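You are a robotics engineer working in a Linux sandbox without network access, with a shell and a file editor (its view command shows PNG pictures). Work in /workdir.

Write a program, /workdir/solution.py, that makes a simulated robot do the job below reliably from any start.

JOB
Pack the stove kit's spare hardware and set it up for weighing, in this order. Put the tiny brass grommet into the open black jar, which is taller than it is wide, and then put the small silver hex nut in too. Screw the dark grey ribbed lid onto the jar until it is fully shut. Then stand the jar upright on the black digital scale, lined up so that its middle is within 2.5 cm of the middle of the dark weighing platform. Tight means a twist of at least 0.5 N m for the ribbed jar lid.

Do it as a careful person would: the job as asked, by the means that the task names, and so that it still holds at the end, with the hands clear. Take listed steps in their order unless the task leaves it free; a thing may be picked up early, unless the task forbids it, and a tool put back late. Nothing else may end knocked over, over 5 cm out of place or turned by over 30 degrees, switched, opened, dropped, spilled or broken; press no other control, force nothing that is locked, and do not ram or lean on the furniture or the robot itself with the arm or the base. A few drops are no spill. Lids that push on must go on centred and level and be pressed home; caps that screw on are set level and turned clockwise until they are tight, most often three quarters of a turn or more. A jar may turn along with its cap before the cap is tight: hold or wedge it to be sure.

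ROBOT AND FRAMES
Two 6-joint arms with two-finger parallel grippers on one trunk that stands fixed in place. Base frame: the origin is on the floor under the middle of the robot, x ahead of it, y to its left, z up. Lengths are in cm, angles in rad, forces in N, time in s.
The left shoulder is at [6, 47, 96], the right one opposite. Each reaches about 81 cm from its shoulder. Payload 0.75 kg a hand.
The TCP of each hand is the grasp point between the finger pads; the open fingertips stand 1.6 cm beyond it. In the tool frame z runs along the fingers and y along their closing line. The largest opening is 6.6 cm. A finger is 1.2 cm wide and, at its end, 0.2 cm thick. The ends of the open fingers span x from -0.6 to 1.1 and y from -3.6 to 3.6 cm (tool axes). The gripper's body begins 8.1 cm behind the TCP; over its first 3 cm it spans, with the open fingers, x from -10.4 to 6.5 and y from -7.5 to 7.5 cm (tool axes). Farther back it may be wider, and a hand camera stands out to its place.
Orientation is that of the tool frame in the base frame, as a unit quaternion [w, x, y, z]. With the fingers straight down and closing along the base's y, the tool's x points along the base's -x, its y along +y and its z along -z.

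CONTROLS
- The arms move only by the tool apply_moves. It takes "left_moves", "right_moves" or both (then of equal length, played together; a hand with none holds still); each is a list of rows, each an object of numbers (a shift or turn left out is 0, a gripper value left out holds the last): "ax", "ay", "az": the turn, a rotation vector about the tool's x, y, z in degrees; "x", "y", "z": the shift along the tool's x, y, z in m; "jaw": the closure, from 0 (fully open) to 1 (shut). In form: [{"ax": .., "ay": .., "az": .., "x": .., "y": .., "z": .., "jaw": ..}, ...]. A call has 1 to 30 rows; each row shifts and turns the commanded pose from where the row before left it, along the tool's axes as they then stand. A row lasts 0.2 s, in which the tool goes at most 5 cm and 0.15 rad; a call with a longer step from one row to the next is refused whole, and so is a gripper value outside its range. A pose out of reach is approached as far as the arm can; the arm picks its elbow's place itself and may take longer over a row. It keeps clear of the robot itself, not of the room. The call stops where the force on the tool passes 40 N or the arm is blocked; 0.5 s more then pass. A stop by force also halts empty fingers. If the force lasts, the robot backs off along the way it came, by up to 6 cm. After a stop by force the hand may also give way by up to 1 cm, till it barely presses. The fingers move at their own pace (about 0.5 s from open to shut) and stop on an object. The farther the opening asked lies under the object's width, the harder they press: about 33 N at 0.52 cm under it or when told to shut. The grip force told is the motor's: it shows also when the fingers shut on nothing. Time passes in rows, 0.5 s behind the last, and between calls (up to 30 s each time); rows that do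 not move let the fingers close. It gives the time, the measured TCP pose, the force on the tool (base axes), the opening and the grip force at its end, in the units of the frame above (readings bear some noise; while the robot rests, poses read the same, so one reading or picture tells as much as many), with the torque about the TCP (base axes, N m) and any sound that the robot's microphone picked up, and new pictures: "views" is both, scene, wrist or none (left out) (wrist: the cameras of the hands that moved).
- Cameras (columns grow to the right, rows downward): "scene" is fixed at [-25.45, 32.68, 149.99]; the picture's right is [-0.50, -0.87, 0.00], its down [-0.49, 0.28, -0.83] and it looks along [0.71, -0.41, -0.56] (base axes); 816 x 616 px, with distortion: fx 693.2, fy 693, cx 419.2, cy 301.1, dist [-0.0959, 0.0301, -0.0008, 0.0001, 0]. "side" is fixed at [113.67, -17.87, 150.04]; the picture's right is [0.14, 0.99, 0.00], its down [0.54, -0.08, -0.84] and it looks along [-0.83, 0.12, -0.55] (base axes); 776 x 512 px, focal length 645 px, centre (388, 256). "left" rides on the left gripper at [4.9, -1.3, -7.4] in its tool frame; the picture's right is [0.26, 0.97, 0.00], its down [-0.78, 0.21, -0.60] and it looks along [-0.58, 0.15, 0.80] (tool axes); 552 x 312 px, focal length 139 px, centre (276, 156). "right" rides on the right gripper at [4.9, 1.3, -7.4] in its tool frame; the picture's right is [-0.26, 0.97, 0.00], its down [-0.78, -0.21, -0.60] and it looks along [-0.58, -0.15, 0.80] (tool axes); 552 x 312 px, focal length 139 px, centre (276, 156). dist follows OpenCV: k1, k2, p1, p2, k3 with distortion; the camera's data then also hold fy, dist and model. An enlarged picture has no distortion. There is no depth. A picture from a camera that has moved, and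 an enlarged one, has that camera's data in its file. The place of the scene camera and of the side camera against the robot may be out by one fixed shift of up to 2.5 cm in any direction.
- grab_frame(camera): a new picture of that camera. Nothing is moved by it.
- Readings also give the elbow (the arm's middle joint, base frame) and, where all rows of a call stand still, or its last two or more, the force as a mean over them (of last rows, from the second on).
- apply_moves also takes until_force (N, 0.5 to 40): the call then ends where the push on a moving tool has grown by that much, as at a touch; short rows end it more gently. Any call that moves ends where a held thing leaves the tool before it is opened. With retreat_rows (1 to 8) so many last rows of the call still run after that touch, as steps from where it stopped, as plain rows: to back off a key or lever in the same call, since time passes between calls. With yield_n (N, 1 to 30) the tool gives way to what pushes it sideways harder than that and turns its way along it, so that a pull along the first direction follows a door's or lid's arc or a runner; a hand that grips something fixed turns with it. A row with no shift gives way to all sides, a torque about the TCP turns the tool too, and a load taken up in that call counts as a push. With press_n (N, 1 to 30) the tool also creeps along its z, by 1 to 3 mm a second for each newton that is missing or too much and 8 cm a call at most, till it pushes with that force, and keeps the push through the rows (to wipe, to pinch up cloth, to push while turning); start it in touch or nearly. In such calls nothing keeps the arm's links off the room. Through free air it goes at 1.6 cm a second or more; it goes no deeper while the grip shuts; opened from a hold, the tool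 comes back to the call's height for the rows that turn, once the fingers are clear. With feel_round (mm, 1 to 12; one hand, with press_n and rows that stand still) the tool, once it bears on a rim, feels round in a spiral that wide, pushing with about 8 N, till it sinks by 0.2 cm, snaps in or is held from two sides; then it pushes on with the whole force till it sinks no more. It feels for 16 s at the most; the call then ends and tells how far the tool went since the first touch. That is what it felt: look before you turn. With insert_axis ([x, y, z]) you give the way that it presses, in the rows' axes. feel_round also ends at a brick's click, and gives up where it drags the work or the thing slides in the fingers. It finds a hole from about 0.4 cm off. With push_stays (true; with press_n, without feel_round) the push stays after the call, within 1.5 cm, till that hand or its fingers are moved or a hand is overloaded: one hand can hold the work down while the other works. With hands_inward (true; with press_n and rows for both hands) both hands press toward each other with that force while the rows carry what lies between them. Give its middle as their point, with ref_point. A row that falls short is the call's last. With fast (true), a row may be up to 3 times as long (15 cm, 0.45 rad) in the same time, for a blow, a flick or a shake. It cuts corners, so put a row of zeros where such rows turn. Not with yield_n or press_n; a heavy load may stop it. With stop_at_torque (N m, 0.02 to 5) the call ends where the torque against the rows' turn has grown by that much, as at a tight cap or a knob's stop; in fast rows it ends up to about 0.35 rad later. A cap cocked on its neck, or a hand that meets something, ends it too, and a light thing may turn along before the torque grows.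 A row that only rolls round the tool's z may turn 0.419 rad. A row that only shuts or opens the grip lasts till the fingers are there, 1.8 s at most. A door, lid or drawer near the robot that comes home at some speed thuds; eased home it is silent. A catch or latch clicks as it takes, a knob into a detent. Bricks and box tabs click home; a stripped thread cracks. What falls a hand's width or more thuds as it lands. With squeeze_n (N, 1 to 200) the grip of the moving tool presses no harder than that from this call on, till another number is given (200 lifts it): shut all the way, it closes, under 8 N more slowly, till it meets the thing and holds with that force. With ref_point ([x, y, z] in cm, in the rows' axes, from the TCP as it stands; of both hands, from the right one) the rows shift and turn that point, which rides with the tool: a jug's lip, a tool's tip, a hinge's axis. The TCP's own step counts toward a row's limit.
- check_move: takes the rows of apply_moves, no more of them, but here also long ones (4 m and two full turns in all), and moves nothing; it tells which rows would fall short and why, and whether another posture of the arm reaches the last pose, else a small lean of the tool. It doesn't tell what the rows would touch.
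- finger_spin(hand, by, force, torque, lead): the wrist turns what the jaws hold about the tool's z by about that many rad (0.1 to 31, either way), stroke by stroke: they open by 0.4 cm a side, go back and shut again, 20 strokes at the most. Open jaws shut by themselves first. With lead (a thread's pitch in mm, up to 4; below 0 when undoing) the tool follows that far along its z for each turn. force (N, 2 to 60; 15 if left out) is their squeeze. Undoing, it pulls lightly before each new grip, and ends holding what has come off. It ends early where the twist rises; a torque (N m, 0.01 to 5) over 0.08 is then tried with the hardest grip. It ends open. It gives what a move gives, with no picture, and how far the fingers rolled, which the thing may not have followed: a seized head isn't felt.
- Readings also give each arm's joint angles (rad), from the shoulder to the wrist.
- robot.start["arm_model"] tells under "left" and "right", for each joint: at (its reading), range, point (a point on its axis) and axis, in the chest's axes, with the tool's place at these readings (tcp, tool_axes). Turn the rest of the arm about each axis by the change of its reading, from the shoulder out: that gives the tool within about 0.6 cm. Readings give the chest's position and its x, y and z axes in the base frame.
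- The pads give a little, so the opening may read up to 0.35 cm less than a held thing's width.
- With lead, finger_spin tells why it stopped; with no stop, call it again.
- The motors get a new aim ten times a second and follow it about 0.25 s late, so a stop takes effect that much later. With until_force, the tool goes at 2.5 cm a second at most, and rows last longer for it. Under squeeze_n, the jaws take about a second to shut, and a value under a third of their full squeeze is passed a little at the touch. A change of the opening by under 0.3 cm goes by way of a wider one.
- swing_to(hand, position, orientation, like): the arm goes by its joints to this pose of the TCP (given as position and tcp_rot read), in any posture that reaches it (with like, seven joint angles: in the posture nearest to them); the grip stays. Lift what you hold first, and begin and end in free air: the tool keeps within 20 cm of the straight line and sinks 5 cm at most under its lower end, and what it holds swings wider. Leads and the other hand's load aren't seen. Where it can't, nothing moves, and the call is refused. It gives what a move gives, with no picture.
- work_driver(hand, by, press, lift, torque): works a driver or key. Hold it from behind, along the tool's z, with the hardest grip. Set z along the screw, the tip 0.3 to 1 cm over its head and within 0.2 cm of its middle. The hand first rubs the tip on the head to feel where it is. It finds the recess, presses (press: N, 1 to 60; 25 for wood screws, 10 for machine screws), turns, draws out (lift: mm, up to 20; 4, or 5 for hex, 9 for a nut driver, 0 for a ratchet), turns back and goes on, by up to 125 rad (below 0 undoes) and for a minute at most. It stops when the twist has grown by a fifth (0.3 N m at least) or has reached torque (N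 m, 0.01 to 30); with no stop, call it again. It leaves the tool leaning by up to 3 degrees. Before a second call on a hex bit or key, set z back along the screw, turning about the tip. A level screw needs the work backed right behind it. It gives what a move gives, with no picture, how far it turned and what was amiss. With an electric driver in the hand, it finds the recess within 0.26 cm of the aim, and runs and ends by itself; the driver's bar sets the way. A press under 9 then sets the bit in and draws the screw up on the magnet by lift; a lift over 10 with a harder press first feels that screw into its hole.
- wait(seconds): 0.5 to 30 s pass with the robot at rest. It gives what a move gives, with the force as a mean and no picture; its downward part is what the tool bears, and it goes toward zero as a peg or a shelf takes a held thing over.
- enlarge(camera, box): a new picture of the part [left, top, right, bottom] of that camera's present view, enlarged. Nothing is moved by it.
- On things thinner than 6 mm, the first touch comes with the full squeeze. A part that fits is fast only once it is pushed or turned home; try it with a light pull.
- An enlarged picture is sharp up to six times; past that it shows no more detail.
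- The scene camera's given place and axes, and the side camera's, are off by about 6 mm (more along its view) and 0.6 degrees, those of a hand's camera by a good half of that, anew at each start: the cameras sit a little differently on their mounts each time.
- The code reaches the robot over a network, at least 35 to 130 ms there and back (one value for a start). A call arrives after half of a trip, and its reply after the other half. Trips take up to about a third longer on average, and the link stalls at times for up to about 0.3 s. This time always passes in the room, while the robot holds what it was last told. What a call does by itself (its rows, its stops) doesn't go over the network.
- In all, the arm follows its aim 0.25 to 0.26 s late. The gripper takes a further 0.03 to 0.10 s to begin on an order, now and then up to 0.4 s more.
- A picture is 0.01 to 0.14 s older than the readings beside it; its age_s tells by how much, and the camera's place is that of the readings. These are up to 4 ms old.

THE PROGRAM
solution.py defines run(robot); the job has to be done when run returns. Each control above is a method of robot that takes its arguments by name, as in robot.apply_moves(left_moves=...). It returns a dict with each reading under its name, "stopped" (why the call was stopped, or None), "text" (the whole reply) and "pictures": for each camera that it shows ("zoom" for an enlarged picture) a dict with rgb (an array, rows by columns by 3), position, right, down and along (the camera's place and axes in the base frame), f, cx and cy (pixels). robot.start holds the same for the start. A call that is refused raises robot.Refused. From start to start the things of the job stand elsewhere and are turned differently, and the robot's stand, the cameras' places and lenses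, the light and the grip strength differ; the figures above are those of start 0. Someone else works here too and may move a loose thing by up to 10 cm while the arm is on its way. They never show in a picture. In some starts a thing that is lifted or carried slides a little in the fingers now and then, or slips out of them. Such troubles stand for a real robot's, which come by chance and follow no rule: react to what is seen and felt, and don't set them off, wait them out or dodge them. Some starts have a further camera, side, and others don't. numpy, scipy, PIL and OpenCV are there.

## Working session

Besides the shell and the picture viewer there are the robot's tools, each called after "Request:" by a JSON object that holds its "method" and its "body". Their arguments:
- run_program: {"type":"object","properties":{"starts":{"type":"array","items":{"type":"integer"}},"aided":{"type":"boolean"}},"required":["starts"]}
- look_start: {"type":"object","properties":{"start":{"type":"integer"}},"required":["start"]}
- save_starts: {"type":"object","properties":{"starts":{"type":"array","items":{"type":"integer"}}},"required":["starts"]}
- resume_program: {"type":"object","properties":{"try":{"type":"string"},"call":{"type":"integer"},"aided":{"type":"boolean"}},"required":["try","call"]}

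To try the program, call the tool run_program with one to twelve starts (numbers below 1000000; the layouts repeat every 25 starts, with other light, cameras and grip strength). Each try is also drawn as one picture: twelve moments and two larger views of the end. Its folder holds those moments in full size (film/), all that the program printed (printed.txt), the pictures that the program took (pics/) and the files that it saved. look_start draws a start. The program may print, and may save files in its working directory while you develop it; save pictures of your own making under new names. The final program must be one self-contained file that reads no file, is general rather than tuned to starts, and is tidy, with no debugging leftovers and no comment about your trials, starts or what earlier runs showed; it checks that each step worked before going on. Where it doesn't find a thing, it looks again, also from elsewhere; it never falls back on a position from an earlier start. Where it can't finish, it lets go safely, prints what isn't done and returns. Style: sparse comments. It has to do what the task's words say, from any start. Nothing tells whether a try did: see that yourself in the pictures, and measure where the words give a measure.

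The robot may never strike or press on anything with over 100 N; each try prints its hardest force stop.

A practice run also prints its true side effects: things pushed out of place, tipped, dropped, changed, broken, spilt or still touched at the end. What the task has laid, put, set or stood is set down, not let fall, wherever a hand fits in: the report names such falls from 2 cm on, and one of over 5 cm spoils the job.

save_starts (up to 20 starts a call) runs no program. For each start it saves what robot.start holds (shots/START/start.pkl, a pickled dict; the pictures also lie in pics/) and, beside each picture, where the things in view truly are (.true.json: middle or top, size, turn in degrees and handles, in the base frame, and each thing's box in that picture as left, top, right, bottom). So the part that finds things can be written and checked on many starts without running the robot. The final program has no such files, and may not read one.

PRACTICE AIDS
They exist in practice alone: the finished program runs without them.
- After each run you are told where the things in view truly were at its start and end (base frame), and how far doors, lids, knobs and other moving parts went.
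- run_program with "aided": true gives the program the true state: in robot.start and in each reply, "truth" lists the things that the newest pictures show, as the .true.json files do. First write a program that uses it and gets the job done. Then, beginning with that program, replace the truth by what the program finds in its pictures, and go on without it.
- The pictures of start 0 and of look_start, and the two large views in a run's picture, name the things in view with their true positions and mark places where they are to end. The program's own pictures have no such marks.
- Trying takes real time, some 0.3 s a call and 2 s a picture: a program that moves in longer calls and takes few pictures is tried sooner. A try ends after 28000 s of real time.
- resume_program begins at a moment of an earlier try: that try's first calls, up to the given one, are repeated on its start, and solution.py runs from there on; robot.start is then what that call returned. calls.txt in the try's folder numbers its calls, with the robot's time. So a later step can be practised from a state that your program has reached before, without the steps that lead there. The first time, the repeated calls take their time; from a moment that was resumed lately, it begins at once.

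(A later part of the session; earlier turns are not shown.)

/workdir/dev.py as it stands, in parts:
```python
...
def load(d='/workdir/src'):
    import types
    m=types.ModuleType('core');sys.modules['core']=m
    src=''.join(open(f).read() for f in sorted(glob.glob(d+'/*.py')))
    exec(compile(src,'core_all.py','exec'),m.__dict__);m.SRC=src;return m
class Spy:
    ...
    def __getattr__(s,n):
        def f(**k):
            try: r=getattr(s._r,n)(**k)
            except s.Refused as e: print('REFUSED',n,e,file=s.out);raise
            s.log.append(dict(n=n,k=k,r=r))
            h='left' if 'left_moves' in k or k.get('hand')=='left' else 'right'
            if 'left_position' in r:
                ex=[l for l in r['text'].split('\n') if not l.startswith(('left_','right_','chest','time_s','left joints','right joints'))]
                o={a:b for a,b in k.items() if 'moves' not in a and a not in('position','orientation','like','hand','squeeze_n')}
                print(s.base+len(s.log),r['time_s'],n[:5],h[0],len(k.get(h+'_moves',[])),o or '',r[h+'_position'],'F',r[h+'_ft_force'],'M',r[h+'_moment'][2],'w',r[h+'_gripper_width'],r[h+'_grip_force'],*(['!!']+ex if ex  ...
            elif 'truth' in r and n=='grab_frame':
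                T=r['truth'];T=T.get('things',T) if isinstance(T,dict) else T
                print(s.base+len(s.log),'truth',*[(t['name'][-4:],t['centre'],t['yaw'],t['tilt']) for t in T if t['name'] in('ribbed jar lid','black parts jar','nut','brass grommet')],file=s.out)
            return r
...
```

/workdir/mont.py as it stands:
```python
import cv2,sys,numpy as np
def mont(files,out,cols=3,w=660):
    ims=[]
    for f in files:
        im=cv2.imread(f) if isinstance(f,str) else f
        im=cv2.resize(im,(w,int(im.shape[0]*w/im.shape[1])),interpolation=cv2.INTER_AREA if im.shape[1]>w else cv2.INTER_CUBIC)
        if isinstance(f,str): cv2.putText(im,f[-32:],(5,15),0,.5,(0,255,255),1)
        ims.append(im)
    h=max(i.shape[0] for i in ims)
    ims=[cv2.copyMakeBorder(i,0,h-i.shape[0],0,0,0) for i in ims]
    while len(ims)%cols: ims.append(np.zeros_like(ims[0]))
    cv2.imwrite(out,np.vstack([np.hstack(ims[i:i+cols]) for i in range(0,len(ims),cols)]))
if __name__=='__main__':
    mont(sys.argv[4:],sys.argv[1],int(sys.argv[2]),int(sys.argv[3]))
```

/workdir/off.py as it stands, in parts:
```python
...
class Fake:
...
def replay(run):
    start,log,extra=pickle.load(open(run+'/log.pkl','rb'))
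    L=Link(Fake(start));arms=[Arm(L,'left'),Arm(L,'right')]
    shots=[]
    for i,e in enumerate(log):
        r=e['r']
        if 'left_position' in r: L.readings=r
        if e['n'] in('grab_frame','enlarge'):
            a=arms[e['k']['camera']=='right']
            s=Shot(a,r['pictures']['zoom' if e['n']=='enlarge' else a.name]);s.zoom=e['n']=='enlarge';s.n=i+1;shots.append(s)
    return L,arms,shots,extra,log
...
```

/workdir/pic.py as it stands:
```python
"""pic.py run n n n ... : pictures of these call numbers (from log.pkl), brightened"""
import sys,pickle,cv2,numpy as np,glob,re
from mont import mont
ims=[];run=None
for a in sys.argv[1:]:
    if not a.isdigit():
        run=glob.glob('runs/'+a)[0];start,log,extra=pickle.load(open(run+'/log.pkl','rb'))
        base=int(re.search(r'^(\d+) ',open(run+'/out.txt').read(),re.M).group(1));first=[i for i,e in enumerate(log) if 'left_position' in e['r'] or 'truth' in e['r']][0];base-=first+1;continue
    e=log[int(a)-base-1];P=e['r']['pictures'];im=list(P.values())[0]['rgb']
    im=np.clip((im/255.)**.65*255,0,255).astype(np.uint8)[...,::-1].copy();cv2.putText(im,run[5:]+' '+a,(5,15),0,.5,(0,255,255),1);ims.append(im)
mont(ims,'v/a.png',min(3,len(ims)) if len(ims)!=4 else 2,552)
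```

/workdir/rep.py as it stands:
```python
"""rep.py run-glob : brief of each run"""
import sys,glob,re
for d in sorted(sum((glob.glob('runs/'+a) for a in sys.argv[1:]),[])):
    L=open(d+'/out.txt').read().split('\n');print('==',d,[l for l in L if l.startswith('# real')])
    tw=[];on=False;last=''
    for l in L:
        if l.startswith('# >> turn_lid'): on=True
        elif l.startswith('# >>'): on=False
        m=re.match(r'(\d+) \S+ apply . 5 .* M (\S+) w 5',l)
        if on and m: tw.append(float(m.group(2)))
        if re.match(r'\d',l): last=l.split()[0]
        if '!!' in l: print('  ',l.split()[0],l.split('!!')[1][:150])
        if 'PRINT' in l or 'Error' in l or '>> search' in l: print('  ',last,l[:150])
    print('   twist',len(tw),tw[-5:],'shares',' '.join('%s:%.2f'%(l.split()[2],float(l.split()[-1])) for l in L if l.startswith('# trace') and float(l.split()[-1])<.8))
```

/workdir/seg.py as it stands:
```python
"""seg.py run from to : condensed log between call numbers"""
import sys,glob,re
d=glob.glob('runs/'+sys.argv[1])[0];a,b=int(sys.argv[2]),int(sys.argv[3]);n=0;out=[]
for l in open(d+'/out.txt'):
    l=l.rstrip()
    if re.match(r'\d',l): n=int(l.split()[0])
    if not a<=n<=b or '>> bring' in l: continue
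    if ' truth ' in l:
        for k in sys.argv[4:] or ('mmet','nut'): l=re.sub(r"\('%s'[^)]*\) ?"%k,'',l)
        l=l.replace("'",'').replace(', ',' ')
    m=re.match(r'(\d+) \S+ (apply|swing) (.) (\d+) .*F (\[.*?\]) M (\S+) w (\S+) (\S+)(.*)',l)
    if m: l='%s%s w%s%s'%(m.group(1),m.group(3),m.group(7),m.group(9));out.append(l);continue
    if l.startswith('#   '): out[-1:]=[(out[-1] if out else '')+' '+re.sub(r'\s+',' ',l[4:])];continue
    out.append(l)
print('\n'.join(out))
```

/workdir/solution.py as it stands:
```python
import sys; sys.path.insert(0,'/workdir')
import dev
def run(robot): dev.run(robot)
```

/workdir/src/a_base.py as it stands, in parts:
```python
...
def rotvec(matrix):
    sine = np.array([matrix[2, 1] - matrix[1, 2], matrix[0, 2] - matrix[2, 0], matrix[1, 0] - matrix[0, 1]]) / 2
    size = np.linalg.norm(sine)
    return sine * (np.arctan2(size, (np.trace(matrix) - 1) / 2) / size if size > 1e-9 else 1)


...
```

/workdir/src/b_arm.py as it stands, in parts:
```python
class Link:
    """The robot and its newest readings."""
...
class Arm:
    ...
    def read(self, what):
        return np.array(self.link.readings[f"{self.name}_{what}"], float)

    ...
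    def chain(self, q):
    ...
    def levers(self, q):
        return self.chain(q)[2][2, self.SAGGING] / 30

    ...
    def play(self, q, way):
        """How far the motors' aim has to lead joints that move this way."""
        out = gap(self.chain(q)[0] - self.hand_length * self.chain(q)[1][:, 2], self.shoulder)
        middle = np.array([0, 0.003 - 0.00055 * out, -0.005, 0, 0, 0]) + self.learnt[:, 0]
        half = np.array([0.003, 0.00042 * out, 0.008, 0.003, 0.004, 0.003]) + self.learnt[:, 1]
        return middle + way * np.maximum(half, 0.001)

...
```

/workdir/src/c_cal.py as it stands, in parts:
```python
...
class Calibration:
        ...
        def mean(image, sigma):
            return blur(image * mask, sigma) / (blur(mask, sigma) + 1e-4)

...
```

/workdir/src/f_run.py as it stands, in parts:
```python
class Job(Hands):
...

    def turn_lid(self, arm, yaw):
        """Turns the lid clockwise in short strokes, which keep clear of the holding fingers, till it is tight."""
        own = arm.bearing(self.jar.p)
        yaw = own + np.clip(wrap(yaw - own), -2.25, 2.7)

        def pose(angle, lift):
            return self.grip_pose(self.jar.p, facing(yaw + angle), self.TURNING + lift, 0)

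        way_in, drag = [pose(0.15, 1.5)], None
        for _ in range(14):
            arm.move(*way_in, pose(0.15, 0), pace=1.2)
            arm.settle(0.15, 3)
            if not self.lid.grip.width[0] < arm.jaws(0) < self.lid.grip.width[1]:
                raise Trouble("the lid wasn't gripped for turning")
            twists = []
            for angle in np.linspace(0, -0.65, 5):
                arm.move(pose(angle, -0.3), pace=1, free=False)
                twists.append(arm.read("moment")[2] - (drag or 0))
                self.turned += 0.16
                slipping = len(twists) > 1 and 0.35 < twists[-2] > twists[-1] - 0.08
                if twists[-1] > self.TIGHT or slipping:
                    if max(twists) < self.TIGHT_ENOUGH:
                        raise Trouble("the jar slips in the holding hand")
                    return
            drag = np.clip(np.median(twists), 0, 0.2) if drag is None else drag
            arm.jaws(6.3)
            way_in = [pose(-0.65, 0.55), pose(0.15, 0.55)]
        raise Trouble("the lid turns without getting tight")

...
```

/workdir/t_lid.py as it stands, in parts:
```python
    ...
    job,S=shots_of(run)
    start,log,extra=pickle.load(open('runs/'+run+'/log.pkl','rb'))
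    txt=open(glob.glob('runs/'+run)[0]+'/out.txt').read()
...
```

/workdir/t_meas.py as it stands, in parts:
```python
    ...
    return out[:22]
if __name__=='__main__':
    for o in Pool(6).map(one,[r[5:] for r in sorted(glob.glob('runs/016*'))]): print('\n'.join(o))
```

```bash
cd /workdir && python3 rep.py '017*' | cut -c1-200 | grep -v "job is done\|>> search"; n=$(grep -m1 "CHECKPOINT 3" runs/017_start15/out.txt | awk '{print $5}'); python3 seg.py 017_start15 $((n+12)) $((n+44)) | cut -c1-130
```

```text
== runs/017_start14 ['# real 770.193']
   twist 29 [0.11, -0.04, 0.21, 0.5, 0.9] shares 175:0.80 245:0.72 250:0.71 265:0.61
== runs/017_start15 ['# real 633.736']
   175 # PRINT Trouble: the lid doesn't sit level.
   179 # PRINT Trouble: the fingers didn't get down beside the lid.
   210 # PRINT Trouble: the lid isn't where it was.
   261 # PRINT Trouble: the lid wasn't found.
   263 # PRINT Not done: setting the lid on; screwing the lid tight; standing the jar on the scale.
   twist 0 [] shares 176:0.45 193:0.16 204:0.45 208:0.15 211:0.57 215:0.59 219:0.50 223:0.53 226:0.16 229:0.48 230:0.21 237:0.47 240:0.41 262:0.47
== runs/017_start20 ['# real 764.519']
   twist 30 [0.06, 0.22, 0.49, 0.69, 0.33] shares 243:0.67 250:0.79 264:0.43
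== runs/017_start21 ['# real 688.914']
   twist 30 [0.1, 0.25, 0.57, 0.78, 0.43] shares 54:0.71 64:0.78 67:0.79 98:0.79 126:0.80 148:0.80 217:0.75 225:0.67 240:0.77
== runs/017_start23 ['# real 757.296']
   twist 29 [0.09, 0.1, 0.16, 0.46, 0.8] shares 254:0.59 262:0.57 276:0.55
== runs/017_start3 ['# real 820.139']
   twist 29 [0.03, 0.06, 0.29, 0.64, 0.26] shares 258:0.80 262:0.76 276:0.41
== runs/017_start8 ['# real 905.916']
   105 # PRINT Trouble: the fingers didn't get into the jar.
   twist 30 [0.11, 0.2, 0.47, 0.69, 1.03] shares 54:0.79 139:0.79 155:0.80 165:0.76 216:0.80 304:0.75 311:0.73 324:0.65
== runs/017_start9 ['# real 752.585']
   twist 30 [0.09, 0.24, 0.56, 0.74, 0.42] shares 268:0.61
125r w5.46
126r w5.46 miss [ 0.03 -0.01 0.67] 0.014 h 2.731 q5 1.045
# >> lower_lid right
# >> over_jar right 6 -0.000
127r w5.46 miss [-0.15 -0.11 0.62] 0.012 h 12.377 q5 1.335
128r w5.46 miss [-0.1 -0.03 -0.15] 0.006 h 14.134 q5 1.543
129 truth ( jar [41.7 -10.5 89.8] -171.0 0) ( lid [44.6 -7.6 98.9] -74.0 5)
# cand jar [ 41.2 -11. ] 0.86 [67.8 13.2] 0.30
# trace 130 [-0.01   0.029 -0.01 ] 1.0
131 truth ( jar [41.7 -10.5 89.8] -171.0 0) ( lid [44.6 -7.6 98.9] -74.0 5)
# trace 132 [-0.063  0.005 -0.152 -0.006] 0.992
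133r w5.46 miss [0.02 0.01 1.28] 0.027 h 8.85 q5 1.438
134r w5.46
135r w5.46
136r w5.46
137r w5.46
138r w5.46
139r w5.46 settled False [-0.02 -0.08 -0.3 ] 0.009
# >> lower right [ 41.19 -10.97  92.11]
140r w5.46 miss [-0.13 -0.05 -0.67] 0.014 h 9.497 q5 1.398
141r w5.46 miss [-0.15 -0.08 -0.76] 0.017 h 9.289 q5 1.388
# lowered 0.759
# >> lower_lid right
# >> over_jar right 6 -0.000
142r w5.46 miss [ 0.03 -0.03 -0.09] 0.002 h 13.09 q5 1.529
143r w5.48 miss [-0.12 -0.03 -0.1 ] 0.006 h 14.094 q5 1.538
144 truth ( jar [41.5 -10.6 89.8] -173.0 0) ( lid [44.5 -7.5 98.8] -76.0 5)
# cand jar [ 41. -11.] 0.86 [ 55.6 -17. ] 0.26
# trace 145 [ 0.078 -0.044  0.157] 1.0
146 truth ( jar [41.5 -10.6 89.8] -173.0 0) ( lid [44.5 -7.5 98.8] -76.0 5)
# trace 147 [-0.004 -0.004 -0.054  0.201] 0.994
148r w5.48 miss [0.11 0.09 0.54] 0.015 h 9.53 q5 1.121
149r w5.48
150r w5.48
151r w5.48
152r w5.48
153r w5.48
154r w5.48 settled False [ 0.01 0.1 -0.07] 0.004
# >> lower right [ 41.08 -11.04  92.11]
155r w5.48 miss [-0.13 -0.14 -0.9 ] 0.019 h 9.67 q5 1.082
156r w5.48 miss [-0.24 -0.16 -1.08] 0.026 h 9.554 q5 1.07
# lowered 1.083
# >> lower_lid right
# >> over_jar right 6 -0.000
157r w5.41 miss [0.09 0.04 0.2 ] 0.009 h 12.805 q5 1.211
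```

```bash
cd /workdir && python3 seg.py 017_start15 157 182 | cut -c1-130; grep -n "^13[3-9] \|^14[01] " runs/017_start15/out.txt | cut -c1-140; python3 pic.py 017_start15 130 132 147 162 175 181
```

```text
157r w5.41 miss [0.09 0.04 0.2 ] 0.009 h 12.805 q5 1.211
158r w5.41 miss [ 0.02 -0.03 -0.53] 0.007 h 14.518 q5 1.541
159 truth ( jar [41.4 -10.6 89.8] -173.0 0) ( lid [44.3 -7.6 99.3] -76.0 12)
# cand jar [ 40.8 -11.2] 0.86 [ 55.6 -17.2] 0.28
# trace 160 [0.152 0.147 0.071] 1.0
161 truth ( jar [41.4 -10.6 89.8] -173.0 0) ( lid [44.3 -7.6 99.3] -76.0 12)
# trace 162 [-0.009 -0.011 -0.057  0.115] 0.96
163r w5.41 miss [-0.11 0. 0.37] 0.006 h 9.621 q5 0.929
164r w5.41
165r w5.41
166r w5.41
167r w5.41
168r w5.41
169r w5.41 settled False [-0.06 0.02 -0.19] 0.008
# >> lower right [ 40.95 -11.05  92.11]
170r w5.41 miss [-0.05 -0.07 -0.24] 0.007 h 8.932 q5 0.901
171r w5.41 miss [ 0.01 -0.01 -0.29] 0.007 h 8.674 q5 0.892
172r w5.41 miss [-0.06 -0.06 -0.54] 0.012 h 8.627 q5 0.883
# lowered 0.238
173r w6.6
# >> lid_on_jar right R(yaw 0.80 tilt 0.31)
174r w6.6 miss [-0.02 -0.1 0.33] 0.006 h 11.453 q5 0.984
175 truth ( jar [41.9 -10.9 89.8] -179.0 0) ( lid [41.9 -10.9 93.4] -83.0 0)
# trace 176 [ 0.508 -0.398  0.257  0.002 -0.   ] 0.448
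# PRINT Trouble: the lid doesn't sit level.
177r w6.6
178r w6.6 miss [-0.02 -0.01 -0.08] 0.002 h 10.476 q5 1.433 settled True [-0.02 -0.01 -0.08] 0.002
# >> take right lid [ 41.02 -10.98  94.31] R(yaw 0.80 tilt 0.00)
179r w6.6 miss [-0.45 0.02 -1.39] 0.032 h 9.991 q5 1.379
# PRINT Trouble: the fingers didn't get down beside the lid.
# >> recover
180r w6.6 miss [-0.02 -0.01 -0.45] 0.011 h 13.455 q5 1.513
# >> set_lid
# >> pick right lid
181r w6.6
182r w6.6 miss [-0.06 -0.1 -0.11] 0.004 h 11.21 q5 1.461
243:133 179.3 apply r 8  [41.34, -9.6, 94.64] F [7.8, 7.3, -2.2] M 0.07 w 5.46 31.1
245:134 180.6 apply r 4  [41.41, -9.55, 95.62] F [15.5, 16.3, 1.8] M 0.01 w 5.46 30.8
246:135 182.0 apply r 4  [41.33, -9.54, 96.2] F [4.0, 5.0, -2.3] M 0.03 w 5.46 30.9
247:136 183.3 apply r 4  [41.25, -9.71, 95.86] F [-4.8, -5.2, -5.9] M 0.03 w 5.46 31.0
248:137 184.7 apply r 4  [41.38, -9.66, 96.37] F [3.3, 2.6, 0.4] M 0.0 w 5.46 30.8
249:138 186.3 apply r 4  [41.32, -9.66, 96.24] F [-0.6, 0.9, -1.0] M 0.01 w 5.46 30.8
250:139 187.6 apply r 4  [41.38, -9.55, 96.22] F [-1.6, -1.2, -3.0] M -0.02 w 5.46 31.2
253:140 189.4 apply r 6  [41.41, -9.57, 95.29] F [-2.2, -2.1, 1.3] M -0.03 w 5.46 30.9
255:141 190.7 apply r 4  [41.46, -9.53, 95.12] F [8.1, 8.9, 8.0] M 0.03 w 5.46 31.1Traceback (most recent call last):
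  File "/workdir/pic.py", line 9, in <module>
    e=log[int(a)-base-1];P=e['r']['pictures'];im=list(P.values())[0]['rgb']
                                                 ~~~~~~~~~~~~~~~~^^^
IndexError: list index out of range
```

```bash
cd /workdir && python3 seg.py 017_start8 90 108 ' lid' | cut -c1-150; for r in runs/01[67]*; do echo $r $(grep "lowered" $r/out.txt | awk '{print $3}' | tr '\n' ' '); done
```

```text
90l w3.19 settled False [-0.09 -0.2 0.06] 0.006
# >> confirm left nut
91 truth (mmet [44.8 18.8 86.8] -38.0 0) ( jar [44.8 18.8 89.8] -88.0 0) (nut [26.8 10.7 86.4] -4.0 0) 
# trace 92 [ 0.054 -0.02   0.003] 0.969
# >> take left nut [26.44 10.57 87.79] R(yaw -1.06 tilt 0.00)
93l w3.19 miss [-0.01 0.07 -0.29] 0.009 h 1.836 q5 1.028
94l w1.55
95l w1.55 miss [ 0.07 -0.05 0.54] 0.013 h 2.207 q5 1.059
# >> into_jar left
# >> over_jar left 5
96l w1.55 miss [-0.07 0.34 0.27] 0.011 h 12.725 q5 1.382
97l w1.55 miss [ 0.08 0.38 -1.09] 0.019 h 13.688 q5 1.607
98 truth (mmet [44.8 18.8 86.8] -38.0 0) ( jar [44.8 18.8 89.8] -88.0 0) (nut [48.2 15.8 98.3] 22.0 1) 
# cand lid [42.4  8.2] 0.87 [60. 23.] 0.18
# cand jar [44.2 18.8] 0.85 [67.8 36.6] 0.07
# trace 99 [ 0.092  0.122 -0.09 ] 1.0
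100l w1.55 miss [ 0.4 -0.2 1.82] 0.037 h 8.183 q5 1.375
101l w1.55
102l w1.55 settled True [-0.04 0.07 -0.07] 0.007
# >> confirm left jar
103 truth (mmet [44.8 18.8 86.8] -38.0 0) ( jar [44.8 18.8 89.8] -88.0 0) (nut [44.8 18.8 94.6] 22.0 0) 
# trace 104 [ 0.01  -0.046 -0.126] 0.807
105l w1.55 miss [-0.07 0.04 -0.84] 0.019 h 8.535 q5 1.318
# PRINT Trouble: the fingers didn't get into the jar.
# >> recover
# >> carry left [26.29 10.83 86.24]
106l w1.55 miss [-0.29 -0.12 0.4 ] 0.008 h 10.233 q5 1.285
# >> set_down left [26.29 10.83 86.24]
107l w1.55 miss [-0.2 -0.01 -1.31] 0.03 h 3.942 q5 1.049
108l w1.55
runs/016_start20 0.074 0.129
runs/016_start3 -0.027 0.243
runs/016_start4 0.271 -0.089
runs/016_start5 1.041 0.032 -0.201
runs/016_start6 -0.061 0.432 -0.02
runs/016_start9 0.013
runs/017_start14 0.01 0.04 -0.171
runs/017_start15 0.759 1.083 0.238
runs/017_start20 0.028 0.335 0.048
runs/017_start21 0.003 -0.075
runs/017_start23 0.013 0.06 -0.012
runs/017_start3 0.016 0.388 0.119
runs/017_start8 0.01 0.057 0.197 0.239
runs/017_start9 0.775 -0.135 0.321
```

```bash
cd /workdir && cat > t_play.py <<'E'
import sys,pickle,glob,types,numpy as np,re
from multiprocessing import Pool
def one(run):
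    m=types.ModuleType('core');sys.modules['core']=m
    exec(compile(open(run+'/core_all.py').read(),'core_all.py','exec'),m.__dict__)
    start,log,extra=pickle.load(open(run+'/log.pkl','rb'))
    job,n,rd=pickle.load(open(run+'/cp_1.pkl','rb'))
    class R:
        class Refused(Exception): pass
        i=n
        def __getattr__(s,name):
            def f(**k):
                e=log[R.i];R.i+=1
                assert e['n']==name,(R.i,name,e['n'])
                return e['r']
            return f
    r=R();r.start=start;job.link.robot=r;job.link.readings=rd
    rec=[];A=m.Arm
    rows_to,send=A.rows_to,A.send
    def solve_raw(a,p,Rm):
        fix=a.fix;a.fix=np.zeros_like(fix);q=a.aim
        for _ in range(8):
            at,ax,J=a.chain(q);q=q+np.linalg.lstsq(J,np.r_[p-at,m.rotvec(Rm@ax.T)],rcond=None)[0]
        a.fix=fix;return q
    def rt(a,p,Rm):
        rows=rows_to(a,p,Rm);a.__dict__.setdefault('cmds',[]).append(solve_raw(a,p,Rm));return rows
    def sd(a,rows,**o):
        q0=a.joints;cm=a.__dict__.pop('cmds',[]);t0=job.link.readings['time_s'];ok=send(a,rows,**o)
        import inspect
        st=[f.function for f in inspect.stack()[1:6]]
        free=inspect.stack()[1].frame.f_locals.get('free',True)
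        rec.append(dict(n=R.i,arm=a.name,q0=q0,q=a.joints,aim=a.aim,way=a.way.copy(),cmds=np.array(cm),st=st,free=free,learnt=a.learnt.copy(),load=a.load.thing.name if a.load else '',rows=len(rows),
                        out=m.gap(a.chain(a.aim)[0]-a.hand_length*a.chain(a.aim)[1][:,2],a.shoulder),t=job.link.readings['time_s'],t0=t0,F=a.read('ft_force'),M=a.read('moment')))
        return ok
    A.rows_to,A.send=rt,sd
    m.Job=lambda robot:job;att=m.attempt;c=[0]
    def a2(j,s):
        c[0]+=1
        return True if c[0]==1 else att(j,s)
    m.attempt=a2;m.print=lambda *a:None
    try: m.run(r)
    except Exception as e: print(run,'replay ended',repr(e))
    pickle.dump(rec,open(run+'/play.pkl','wb'));return len(rec)
if __name__=='__main__': print(Pool(8).map(one,sorted(sum((glob.glob('runs/'+a) for a in sys.argv[1:]),[])),1))
E
nproc; time OMP_NUM_THREADS=1 python3 t_play.py '017*' '016_start[456]'
cat > t_p2.py <<'E'
import pickle,sys,numpy as np
rec=pickle.load(open('runs/'+sys.argv[1]+'/play.pkl','rb'))
for r in rec:
    if not int(sys.argv[2])<=r['n']<=int(sys.argv[3]): continue
    s='%3d %s %-8s %s'%(r['n'],r['arm'][0],[f for f in r['st'] if f not in('follow','move')][0][:8],'F' if r['free'] else ' ')
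    for j in (1,2):
        if len(r['cmds']): s+=' | step %5.0f way %2d lead %4.0f rest %4.0f miss %4.0f L %3.0f %3.0f'%(1e3*(r['aim']-r['q0'])[j],r['way'][j],1e3*(r['cmds'][-2]-r['aim'])[j],1e3*(r['cmds'][-1]-r['aim'])[j],1e3*(r['q']-r['aim'])[j],*(1e3*r['learnt'][j]))
        else: s+=' | moved %4.0f'%(1e3*(r['q']-r['q0'])[j])
    print(s,'out %.0f'%r['out'])
E
python3 t_p2.py 017_start8 45 112
```

```text
2
[153, 162, 175, 164, 131, 165, 145, 177, 177, 217, 167]
 45 l jaws     F | moved   -2 | moved    0 out 23
 46 r park     F | step  -614 way -1 lead  -22 rest   -9 miss   -1 L   0   2 | step   413 way  1 lead   13 rest    5 miss    4 L  10   0 out 23
 47 l travel   F | step   622 way  1 lead    2 rest  -15 miss   -6 L   5  -0 | step  -255 way  1 lead    2 rest   -4 miss   -7 L   1  -2 out 41
 50 l jaws     F | moved    0 | moved    0 out 41
 51 l poise    F | step    95 way  1 lead    8 rest  -10 miss   -1 L   9   1 | step   164 way  1 lead    9 rest    2 miss    7 L   7  -1 out 41
 52 l settle   F | step     1 way  0 lead   -9 rest   -9 miss   -1 L  10   1 | step    -7 way -1 lead   -9 rest   -3 miss   -4 L   2  -2 out 41
 55 l take       | step    24 way  1 lead    9 rest   -9 miss    1 L  10   1 | step    24 way  1 lead    4 rest   -1 miss   -5 L   4  -4 out 41
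 56 l jaws     F | moved    0 | moved    0 out 41
 57 l take       | step   -20 way -1 lead  -27 rest   -9 miss    4 L  10   1 | step   -11 way -1 lead   -5 rest   -1 miss   -1 L   4  -4 out 41
 58 l rise       | step  -113 way -1 lead  -27 rest   -9 miss    8 L  10   1 | step  -203 way -1 lead   -5 rest   -1 miss  -10 L   4  -4 out 41
 59 l travel   F | step   409 way -1 lead  -38 rest  -15 miss  -25 L  10   1 | step  -630 way  1 lead    4 rest   -1 miss    7 L   4  -4 out 52
 62 l into_jar F | step  -140 way  1 lead   21 rest    6 miss   34 L  29  -5 | step   355 way  1 lead   -3 rest   -6 miss   -7 L  -1  -4 out 48
 63 l settle   F | step   -34 way -1 lead  -20 rest  -15 miss   11 L   8 -15 | step     7 way  1 lead    3 rest   -1 miss    3 L   4  -4 out 48
 64 l settle   F | step   -11 way -1 lead  -29 rest  -20 miss    4 L   3 -11 | step    -3 way -1 lead   -7 rest   -3 miss   -2 L   2  -4 out 48
 67 l into_jar   | step    15 way  1 lead  -12 rest  -21 miss  -15 L   2 -11 | step    64 way  1 lead    2 rest   -2 miss    0 L   3  -5 out 48
 70 l jaws     F | moved    0 | moved    2 out 48
 71 l into_jar F | moved    0 | moved    0 out 48
 72 l jaws     F | moved    0 | moved    0 out 48
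 73 l into_jar   | step   -11 way -1 lead  -31 rest  -21 miss    4 L   2 -11 | step  -103 way -1 lead   -5 rest   -2 miss   -2 L   3  -5 out 48
 74 l rise       | step    -8 way -1 lead  -31 rest  -21 miss    1 L   2 -11 | step   -41 way -1 lead   -5 rest   -2 miss    5 L   3  -5 out 48
 75 l travel   F | step   205 way  1 lead  -12 rest  -24 miss   -9 L   2 -11 | step  -438 way -1 lead   -5 rest   -2 miss  -21 L   3  -5 out 52
 79 l jaws     F | moved    0 | moved   -9 out 52
 80 l travel   F | step  -396 way  1 lead   -3 rest  -11 miss   12 L   9  -9 | step   828 way  1 lead   15 rest   14 miss   -1 L  19  -7 out 42
 83 l jaws     F | moved    0 | moved    0 out 42
 84 l poise    F | step    74 way  1 lead  -14 rest  -22 miss  -20 L  -2 -10 | step   157 way  1 lead   16 rest   15 miss   11 L  20  -7 out 42
 85 l settle   F | step    20 way  1 lead    0 rest   -8 miss   -1 L  12  -9 | step   -11 way -1 lead    7 rest    8 miss    7 L  13  -8 out 42
 86 l settle   F | step     1 way  0 lead   -8 rest   -8 miss   -1 L  12  -9 | step    -7 way -1 lead    1 rest    5 miss   -0 L  10  -5 out 42
 87 l settle   F | step     1 way  0 lead   -8 rest   -8 miss   -1 L  12  -9 | step     0 way  0 lead    5 rest    5 miss    6 L  10  -5 out 42
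 88 l settle   F | step     1 way  0 lead   -8 rest   -8 miss   -1 L  12  -9 | step    -6 way -1 lead    1 rest    5 miss    6 L  10  -5 out 42
 89 l settle   F | step     1 way  0 lead   -8 rest   -8 miss   -1 L  12  -9 | step    -6 way -1 lead   -1 rest    3 miss    4 L   8  -4 out 42
 90 l settle   F | step     1 way  0 lead   -8 rest   -8 miss   -1 L  12  -9 | step    -4 way -1 lead   -3 rest    1 miss    4 L   6  -4 out 42
 93 l take       | step    25 way  1 lead    1 rest   -8 miss   -7 L  12  -9 | step    18 way  1 lead    4 rest    0 miss   -1 L   5  -4 out 42
 94 l jaws     F | moved    0 | moved    0 out 42
 95 l take       | step   -12 way -1 lead  -16 rest   -8 miss   12 L  12  -9 | step   -16 way -1 lead   -4 rest    0 miss    2 L   5  -4 out 42
 96 l rise       | step  -118 way -1 lead  -16 rest   -8 miss   20 L  12  -9 | step  -206 way -1 lead   -4 rest    0 miss  -19 L   5  -4 out 42
 97 l travel   F | step   380 way -1 lead  -26 rest  -13 miss   -5 L  12  -9 | step  -601 way  1 lead    4 rest    0 miss  -27 L   5  -4 out 52
100 l into_jar F | step  -170 way  1 lead    3 rest   -7 miss   22 L  16 -10 | step   408 way  1 lead   30 rest   23 miss   26 L  28  -1 out 48
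101 l settle   F | step   -22 way -1 lead  -24 rest  -21 miss   10 L   3 -17 | step   -26 way -1 lead   -3 rest    2 miss    2 L   7  -3 out 48
102 l settle   F | step   -10 way -1 lead  -32 rest  -25 miss   -1 L  -2 -14 | step    -2 way -1 lead   -5 rest    1 miss   -1 L   6  -2 out 48
105 l into_jar   | step    16 way  1 lead  -19 rest  -25 miss  -16 L  -2 -14 | step    54 way  1 lead    7 rest    2 miss   -2 L   7  -2 out 48
106 l carry    F | step  -210 way -1 lead  -25 rest  -22 miss    8 L  -2 -14 | step   249 way  1 lead    7 rest    2 miss    2 L   7  -2 out 42
107 l set_down   | step    84 way  1 lead  -24 rest  -28 miss  -34 L  -8 -13 | step   146 way  1 lead    6 rest    0 miss    4 L   5  -2 out 42
108 l settle   F | step    34 way  1 lead  -24 rest  -28 miss  -32 L  -8 -13 | step    -4 way -1 lead   -5 rest    0 miss    4 L   5  -2 out 42
109 l settle   F | step    32 way  1 lead    2 rest  -13 miss   -4 L   7  -3 | step    -4 way -1 lead   -9 rest   -2 miss   -1 L   3  -1 out 42
110 l lower      | step    11 way  1 lead    4 rest  -11 miss   -1 L   9  -2 | step     8 way  1 lead    5 rest   -1 miss   -1 L   4  -1 out 42
111 l lower      | step     6 way  1 lead    4 rest  -11 miss   -4 L   9  -2 | step     5 way  1 lead    5 rest   -1 miss   -1 L   4  -1 out 42
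112 l lower      | step     9 way  1 lead    4 rest  -11 miss   -9 L   9  -2 | step     5 way  1 lead    5 rest   -1 miss    2 L   4  -1 out 42
real	1m7.557s
user	2m7.570s
sys	0m5.159s
```

```bash
cd /workdir && cat > t_fk.py <<'E'
from off import *
for run in sorted(glob.glob('runs/017*')):
    start,log,extra=pickle.load(open(run+'/log.pkl','rb'))
    L=Link(Fake(start));arms=[Arm(L,'left'),Arm(L,'right')]
    for a in arms:
        d=[];w=[];seen=set()
        for e in log:
            r=e['r']
            if 'left_position' not in r: continue
            L.readings=r;k=tuple(a.joints)
            if k in seen: continue
            seen.add(k)
            p,R,_=a.chain(a.joints);q=a.read('tcp_rot');Rr=Rotation.from_quat(np.r_[q[1:],q[0]]).as_matrix()
            d.append(a.read('position')-p);w.append(rotvec(Rr@R.T))
        print(run[5:],a.name[0],'mean',np.mean(d,0),'sd',np.std(d,0),'rot mrad',1e3*np.mean(w,0),1e3*np.std(w,0))
# clean endings: q-cmd against out
import matplotlib;matplotlib.use('Agg');import matplotlib.pyplot as plt
runs=sorted(glob.glob('runs/017*'));f,ax=plt.subplots(3,8,figsize=(22,10))
for c,run in enumerate(runs):
    rec=pickle.load(open(run+'/play.pkl','rb'))
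    for k,j in enumerate((1,2,4)):
        for r in rec:
            if len(r['cmds'])<2 or r['out']<30 or 'turn_lid' in r['st'] or 'lower' in r['st'] or 'take' in r['st']: continue
            path=np.diff(r['cmds'][:-1,j])[-4:];mv=(r['q']-r['q0'])[j]
            if r['way'][j]==0 or (np.sign(path)!=r['way'][j]).any() or mv*r['way'][j]<.003: continue
            ax[k,c].plot(r['out'],1e3*(r['q']-r['cmds'][-2])[j],('r' if r['way'][j]>0 else 'b')+('.' if r['arm']=='left' else '+'))
        ax[k,c].set_title(run[9:]+' j%d'%j);ax[k,c].grid()
plt.tight_layout();plt.savefig('v/a.png',dpi=75)
E
python3 t_fk.py
```

```text
017_start14 l mean [ 0.02 -0.   -0.01] sd [0.02 0.03 0.03] rot mrad [-0.14 -0.05  0.2 ] [1.19 1.03 1.12]
017_start14 r mean [ 0.01 -0.01 -0.  ] sd [0.03 0.02 0.04] rot mrad [-0.11  0.07  0.26] [1.28 1.09 1.1 ]
017_start15 l mean [ 0.    0.01 -0.02] sd [0.02 0.03 0.03] rot mrad [-0.2  -0.07  0.04] [0.91 1.03 1.14]
017_start15 r mean [ 0.    0.02 -0.02] sd [0.03 0.02 0.03] rot mrad [0.   0.14 0.05] [1.2  1.14 1.19]
017_start20 l mean [-0.    0.    0.02] sd [0.03 0.03 0.03] rot mrad [ 0.2   0.11 -0.08] [1.07 1.19 1.14]
017_start20 r mean [-0.01  0.    0.  ] sd [0.03 0.02 0.04] rot mrad [-0.17  0.34  0.  ] [1.24 1.02 1.25]
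017_start21 l mean [-0.01 -0.02  0.  ] sd [0.02 0.03 0.04] rot mrad [-0.29  0.05  0.07] [1.14 1.03 1.18]
017_start21 r mean [-0.01 -0.01  0.01] sd [0.03 0.03 0.02] rot mrad [ 0.28 -0.07  0.25] [1.08 1.05 1.04]
017_start23 l mean [-0.03  0.01 -0.01] sd [0.03 0.03 0.04] rot mrad [ 0.11  0.19 -0.39] [1.16 1.27 1.17]
017_start23 r mean [-0.02  0.   -0.  ] sd [0.03 0.02 0.04] rot mrad [ 0.12  0.18 -0.11] [1.17 1.19 1.26]
017_start3 l mean [-0.02 -0.01  0.02] sd [0.03 0.03 0.04] rot mrad [ 0.07  0.09 -0.09] [1.23 1.1  0.98]
017_start3 r mean [-0.01 -0.01  0.02] sd [0.02 0.02 0.03] rot mrad [ 0.01 -0.11 -0.11] [1.   1.09 0.85]
017_start8 l mean [0.   0.01 0.01] sd [0.03 0.03 0.04] rot mrad [0.13 0.13 0.07] [1.11 1.21 1.13]
017_start8 r mean [-0.01 -0.    0.02] sd [0.03 0.02 0.05] rot mrad [ 0.03 -0.    0.32] [1.17 1.18 1.14]
017_start9 l mean [-0.    0.02 -0.03] sd [0.03 0.02 0.04] rot mrad [ 0.18  0.09 -0.24] [1.19 1.05 1.24]
017_start9 r mean [-0.    0.01 -0.02] sd [0.03 0.03 0.03] rot mrad [0.17 0.05 0.01] [1.01 1.13 0.97]Traceback (most recent call last):
  File "/workdir/t_fk.py", line 17, in <module>
    import matplotlib;matplotlib.use('Agg');import matplotlib.pyplot as plt
    ^^^^^^^^^^^^^^^^^
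ModuleNotFoundError: No module named 'matplotlib'
```

```bash
cd /workdir && cat > t_band.py <<'E'
import pickle,glob,numpy as np,sys
for run in sorted(glob.glob('runs/'+sys.argv[1])):
    rec=pickle.load(open(run+'/play.pkl','rb'))
    arm=max(('left','right'),key=lambda a:sum(r['arm']==a for r in rec))
    for j in (1,2):
        s='%-8s %s j%d'%(run[9:],arm[0],j)
        for way in (1,-1):
            P=[]
            for r in rec:
                if r['arm']!=arm or len(r['cmds'])<2 or 'turn_lid' in r['st'] or 'lower' in r['st'] or 'take' in r['st']: continue
                path=np.diff(r['cmds'][:-1,j])[-4:];mv=(r['q']-r['q0'])[j]
                if r['way'][j]!=way or (np.sign(path)!=way).any() or mv*way<.003: continue
                P.append((r['out'],1e3*(r['q']-r['cmds'][-2])[j]))
            P=np.array(P);s+=' | way %2d:'%way
            for lo,hi in ((20,36),(36,44),(44,49),(49,51.5),(51.5,60)):
                v=P[(P[:,0]>=lo)&(P[:,0]<hi),1];s+=' %4.0f~%-2.0f'%(np.median(v),v.std()) if len(v) else '    -   '
        print(s)
E
python3 t_band.py '017*'
```

```text
start14  l j1 | way  1:  -13~2    -8~2    -7~1     -       2~2  | way -1:   13~7    29~2     -       -      42~1 
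start14  l j2 | way  1:   -5~3    -7~2     -       -      -9~2  | way -1:   11~0    10~3     -       -       3~3 
start15  r j1 | way  1:    -      -6~3    -1~2     5~2     -    | way -1:   16~0    33~4    41~1    42~5     -   
start15  r j2 | way  1:   -6~2    -7~4   -12~0   -13~4     -    | way -1:    -       3~3    -5~2    -4~6     -   
start20  l j1 | way  1:    -     -11~0    -6~2    -5~1    -1~4  | way -1:   11~0     -      29~0    35~3    42~7 
start20  l j2 | way  1:   -6~0    -3~1   -12~1    -8~1   -17~3  | way -1:    -       -       3~1    -2~3    -9~7 
start21  l j1 | way  1:  -11~2    -7~2     -       -      -2~3  | way -1:   18~6    34~0    35~0     -      50~4 
start21  l j2 | way  1:   -6~5    -5~4    -9~0     -      -7~3  | way -1:    9~0     6~0     5~0     -      -2~3 
start23  l j1 | way  1:    -      -9~1    -6~2     -       0~3  | way -1:    4~0     -      31~3    30~0    40~2 
start23  l j2 | way  1:   -7~0    -3~2    -7~5     1~0    -9~3  | way -1:    -      10~0     5~3     -      -5~5 
start3   l j1 | way  1:    5~4   -11~8    -9~1     -       2~4  | way -1:   18~11   23~0    26~0     -      36~7 
start3   l j2 | way  1:   -4~4    -4~5    -5~0     -     -14~7  | way -1:   16~3     6~0     9~0     -      -1~8 
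start8   l j1 | way  1:    -      -6~2    -6~1     -       4~1  | way -1:   24~0    33~5    34~3     -      51~4 
start8   l j2 | way  1:  -19~0   -11~6    -9~5     -     -18~10 | way -1:    -       1~7     3~7     -     -10~4 
start9   r j1 | way  1:    -      -9~0    -5~2    -2~1    -2~5  | way -1:    8~1     -      37~0    35~4    42~8 
start9   r j2 | way  1:   -0~4     1~0    -8~4   -11~1    -7~9  | way -1:    -       -      -1~0    -5~12    5~9 
```

```bash
cd /workdir && cat > t_band2.py <<'E'
from off import *
np.set_printoptions(precision=2,suppress=True,linewidth=200)
rows={j:[] for j in range(6)}
for k,f in enumerate(sorted(glob.glob('runs/01[67]*/play.pkl'))):
    rec=pickle.load(open(f,'rb'));job=pickle.load(open(f.replace('play','cp_1'),'rb'))[0]
    for r in rec:
        if len(r['cmds'])<2 or not r['free'] and 'rise' not in r['st'] or 'turn_lid' in r['st']: continue
        a=job.arms[r['arm']=='right'];lev=a.levers(r['aim'])
        for j in range(6):
            way=r['way'][j];path=np.diff(r['cmds'][:-1,j])[-4:];mv=(r['q']-r['q0'])[j]
            if way==0 or (np.sign(path)!=way).any() or mv*way<.003: continue
            rows[j].append((1e3*(r['q']-r['cmds'][-2])[j],way,r['out'],*lev,r['aim'][2],2*k+(r['arm']=='right'),a.side))
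for j in range(6):
    y,way,out,l1,l2,l3,el,k,side=np.array(rows[j]).T;o=np.ones_like(y)
    print('joint',j,len(y),'levers',l1.mean(),l2.mean(),l3.mean())
    for name,X in (('1,w',[o,way]),('1,out,w,w*out',[o,out,way,way*out]),('1,out,1/el,w,w*out',[o,out,1/el,way,way*out]),('1,l1,1/el,w,w*l1',[o,l1,1/el,way,way*l1]),('1,l2,1/el,w,w*l2',[o,l2,1/el,way,way*l2]),('1,l3,w,w|l3|',[o,l3,way,way*abs(l3)])):
        X=np.array(X).T;w=np.ones_like(y)
        for _ in range(20): c=np.linalg.lstsq(X*w[:,None],y*w,rcond=None)[0];e=y-X@c;w=1/np.sqrt(1+(e/6)**2)
        mid=[np.median(e[k==i]) for i in set(k) if (k==i).sum()>15];half=[np.median((e*way)[k==i]) for i in set(k) if (k==i).sum()>15]
        print('  %-20s'%name,c,'sd %.1f mad %.1f  by arm: mid %.1f half %.1f'%(e.std(),np.median(abs(e))*1.48,np.std(mid),np.std(half)))
E
python3 t_band2.py
```

```text
joint 0 153 levers -1.5277963637390695 -1.0943949619353064 -0.13735244194785054
  1,w                  [ 1.09 -1.86] sd 5.8 mad 4.0  by arm: mid 0.0 half 0.0
  1,out,w,w*out        [ 7.39 -0.14 -3.02  0.02] sd 6.1 mad 3.9  by arm: mid 0.0 half 0.0
  1,out,1/el,w,w*out   [ 8.78 -0.27  5.17 -2.15  0.01] sd 6.1 mad 3.3  by arm: mid 0.0 half 0.0
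  1,l1,1/el,w,w*l1     [ 6.82  4.12  1.16 -1.99  0.01] sd 6.0 mad 3.7  by arm: mid 0.0 half 0.0
  1,l2,1/el,w,w*l2     [ 5.22  1.81 -2.63  0.09  1.96] sd 5.8 mad 4.2  by arm: mid 0.0 half 0.0
  1,l3,w,w|l3|         [ 1.47  2.55 -1.87 -0.06] sd 5.8 mad 4.2  by arm: mid 0.0 half 0.0
joint 1 348 levers -1.610194394126745 -1.0851380543697595 -0.1442556110569898
  1,w                  [ 14.59 -18.31] sd 9.2 mad 7.9  by arm: mid 2.3 half 1.7
  1,out,w,w*out        [-14.75   0.65  -6.1   -0.28] sd 6.6 mad 5.7  by arm: mid 1.8 half 1.6
  1,out,1/el,w,w*out   [-15.87   0.72  -2.76  -7.27  -0.25] sd 6.5 mad 6.0  by arm: mid 1.7 half 1.7
  1,l1,1/el,w,w*l1     [-17.38 -21.    -2.07  -9.01   6.33] sd 4.8 mad 4.4  by arm: mid 1.7 half 1.5
  1,l2,1/el,w,w*l2     [-20.14 -25.64   9.64  -7.2   10.99] sd 7.3 mad 5.3  by arm: mid 1.6 half 1.4
  1,l3,w,w|l3|         [ 12.85 -17.12 -18.45  -3.02] sd 8.4 mad 6.0  by arm: mid 2.3 half 1.8
joint 2 378 levers -1.5901025608234363 -1.0784449614003784 -0.1388307416700018
  1,w                  [-0.34 -6.33] sd 7.8 mad 7.4  by arm: mid 3.8 half 1.7
  1,out,w,w*out        [ 20.07  -0.47 -15.9    0.2 ] sd 6.7 mad 6.3  by arm: mid 3.1 half 1.1
  1,out,1/el,w,w*out   [ 15.98  -0.11 -15.3  -11.73   0.1 ] sd 6.5 mad 6.2  by arm: mid 2.8 half 0.9
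  1,l1,1/el,w,w*l1     [  5.76  -5.42 -20.3   -1.53   3.51] sd 6.5 mad 5.4  by arm: mid 2.9 half 1.1
  1,l2,1/el,w,w*l2     [ -1.35 -12.   -16.59   0.64   7.1 ] sd 6.3 mad 5.2  by arm: mid 3.0 half 0.9
  1,l3,w,w|l3|         [ -2.39 -13.16  -4.99  -6.26] sd 7.1 mad 5.8  by arm: mid 3.5 half 1.6
joint 3 95 levers -1.634384538408456 -1.1587192367405243 -0.2523071137555788
  1,w                  [-2.86 -0.22] sd 6.5 mad 6.3  by arm: mid nan half nan
  1,out,w,w*out        [-13.04   0.25  -1.31   0.03] sd 6.4 mad 4.8  by arm: mid nan half nan
  1,out,1/el,w,w*out   [-13.12   0.27  -1.57  -1.12   0.03] sd 6.4 mad 4.7  by arm: mid nan half nan
  1,l1,1/el,w,w*l1     [-11.89  -3.8    4.62  -4.91  -3.13] sd 6.4 mad 5.0  by arm: mid nan half nan
  1,l2,1/el,w,w*l2     [-10.72  -3.89   5.48  -9.62  -8.71] sd 6.3 mad 5.4  by arm: mid nan half nan
  1,l3,w,w|l3|         [-3.09 -0.81 -1.59  6.41] sd 6.5 mad 5.4  by arm: mid nan half nan
joint 4 365 levers -1.5797485305534407 -1.0765301730422803 -0.13022702475048656
  1,w                  [ 2.95 -2.66] sd 5.2 mad 4.4  by arm: mid 2.2 half 0.8
  1,out,w,w*out        [-7.68  0.25 -5.65  0.07] sd 4.6 mad 4.1  by arm: mid 2.1 half 1.1
  1,out,1/el,w,w*out   [-7.14  0.2   1.76 -6.    0.07] sd 4.6 mad 4.1  by arm: mid 2.1 half 1.1
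  1,l1,1/el,w,w*l1     [-6.53 -3.85  4.64 -5.79 -1.83] sd 4.5 mad 3.9  by arm: mid 2.0 half 0.9
  1,l2,1/el,w,w*l2     [-8.56 -5.08  8.13 -6.91 -3.49] sd 4.7 mad 4.2  by arm: mid 2.1 half 0.8
  1,l3,w,w|l3|         [ 2.61 -2.38 -3.06  2.58] sd 5.2 mad 4.3  by arm: mid 2.1 half 0.7
joint 5 64 levers -1.303295258016314 -1.0756915660710669 -0.11663549973259918
  1,w                  [ 4.05 -0.81] sd 10.0 mad 8.1  by arm: mid nan half nan
  1,out,w,w*out        [-0.76  0.09 10.56 -0.27] sd 9.6 mad 6.7  by arm: mid nan half nan
  1,out,1/el,w,w*out   [  1.86   0.23 -11.86  10.61  -0.28] sd 9.6 mad 7.0  by arm: mid nan half nan
  1,l1,1/el,w,w*l1     [ 1.18 -2.66 -3.34  8.84  6.51] sd 9.7 mad 7.1  by arm: mid nan half nan
  1,l2,1/el,w,w*l2     [21.09 10.13 -8.97 -6.86 -5.01] sd 10.2 mad 7.1  by arm: mid nan half nan
  1,l3,w,w|l3|         [ 4.51  5.49 -0.94 -2.58] sd 10.0 mad 8.3  by arm: mid nan half nan
numpy/_core/_methods.py:222: RuntimeWarning: Degrees of freedom <= 0 for slice
  ret = _var(a, axis=axis, dtype=dtype, out=out, ddof=ddof,
numpy/_core/_methods.py:180: RuntimeWarning: invalid value encountered in divide
  arrmean = um.true_divide(arrmean, div, out=arrmean,
numpy/_core/_methods.py:214: RuntimeWarning: invalid value encountered in scalar divide
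  ret = ret.dtype.type(ret / rcount)
```

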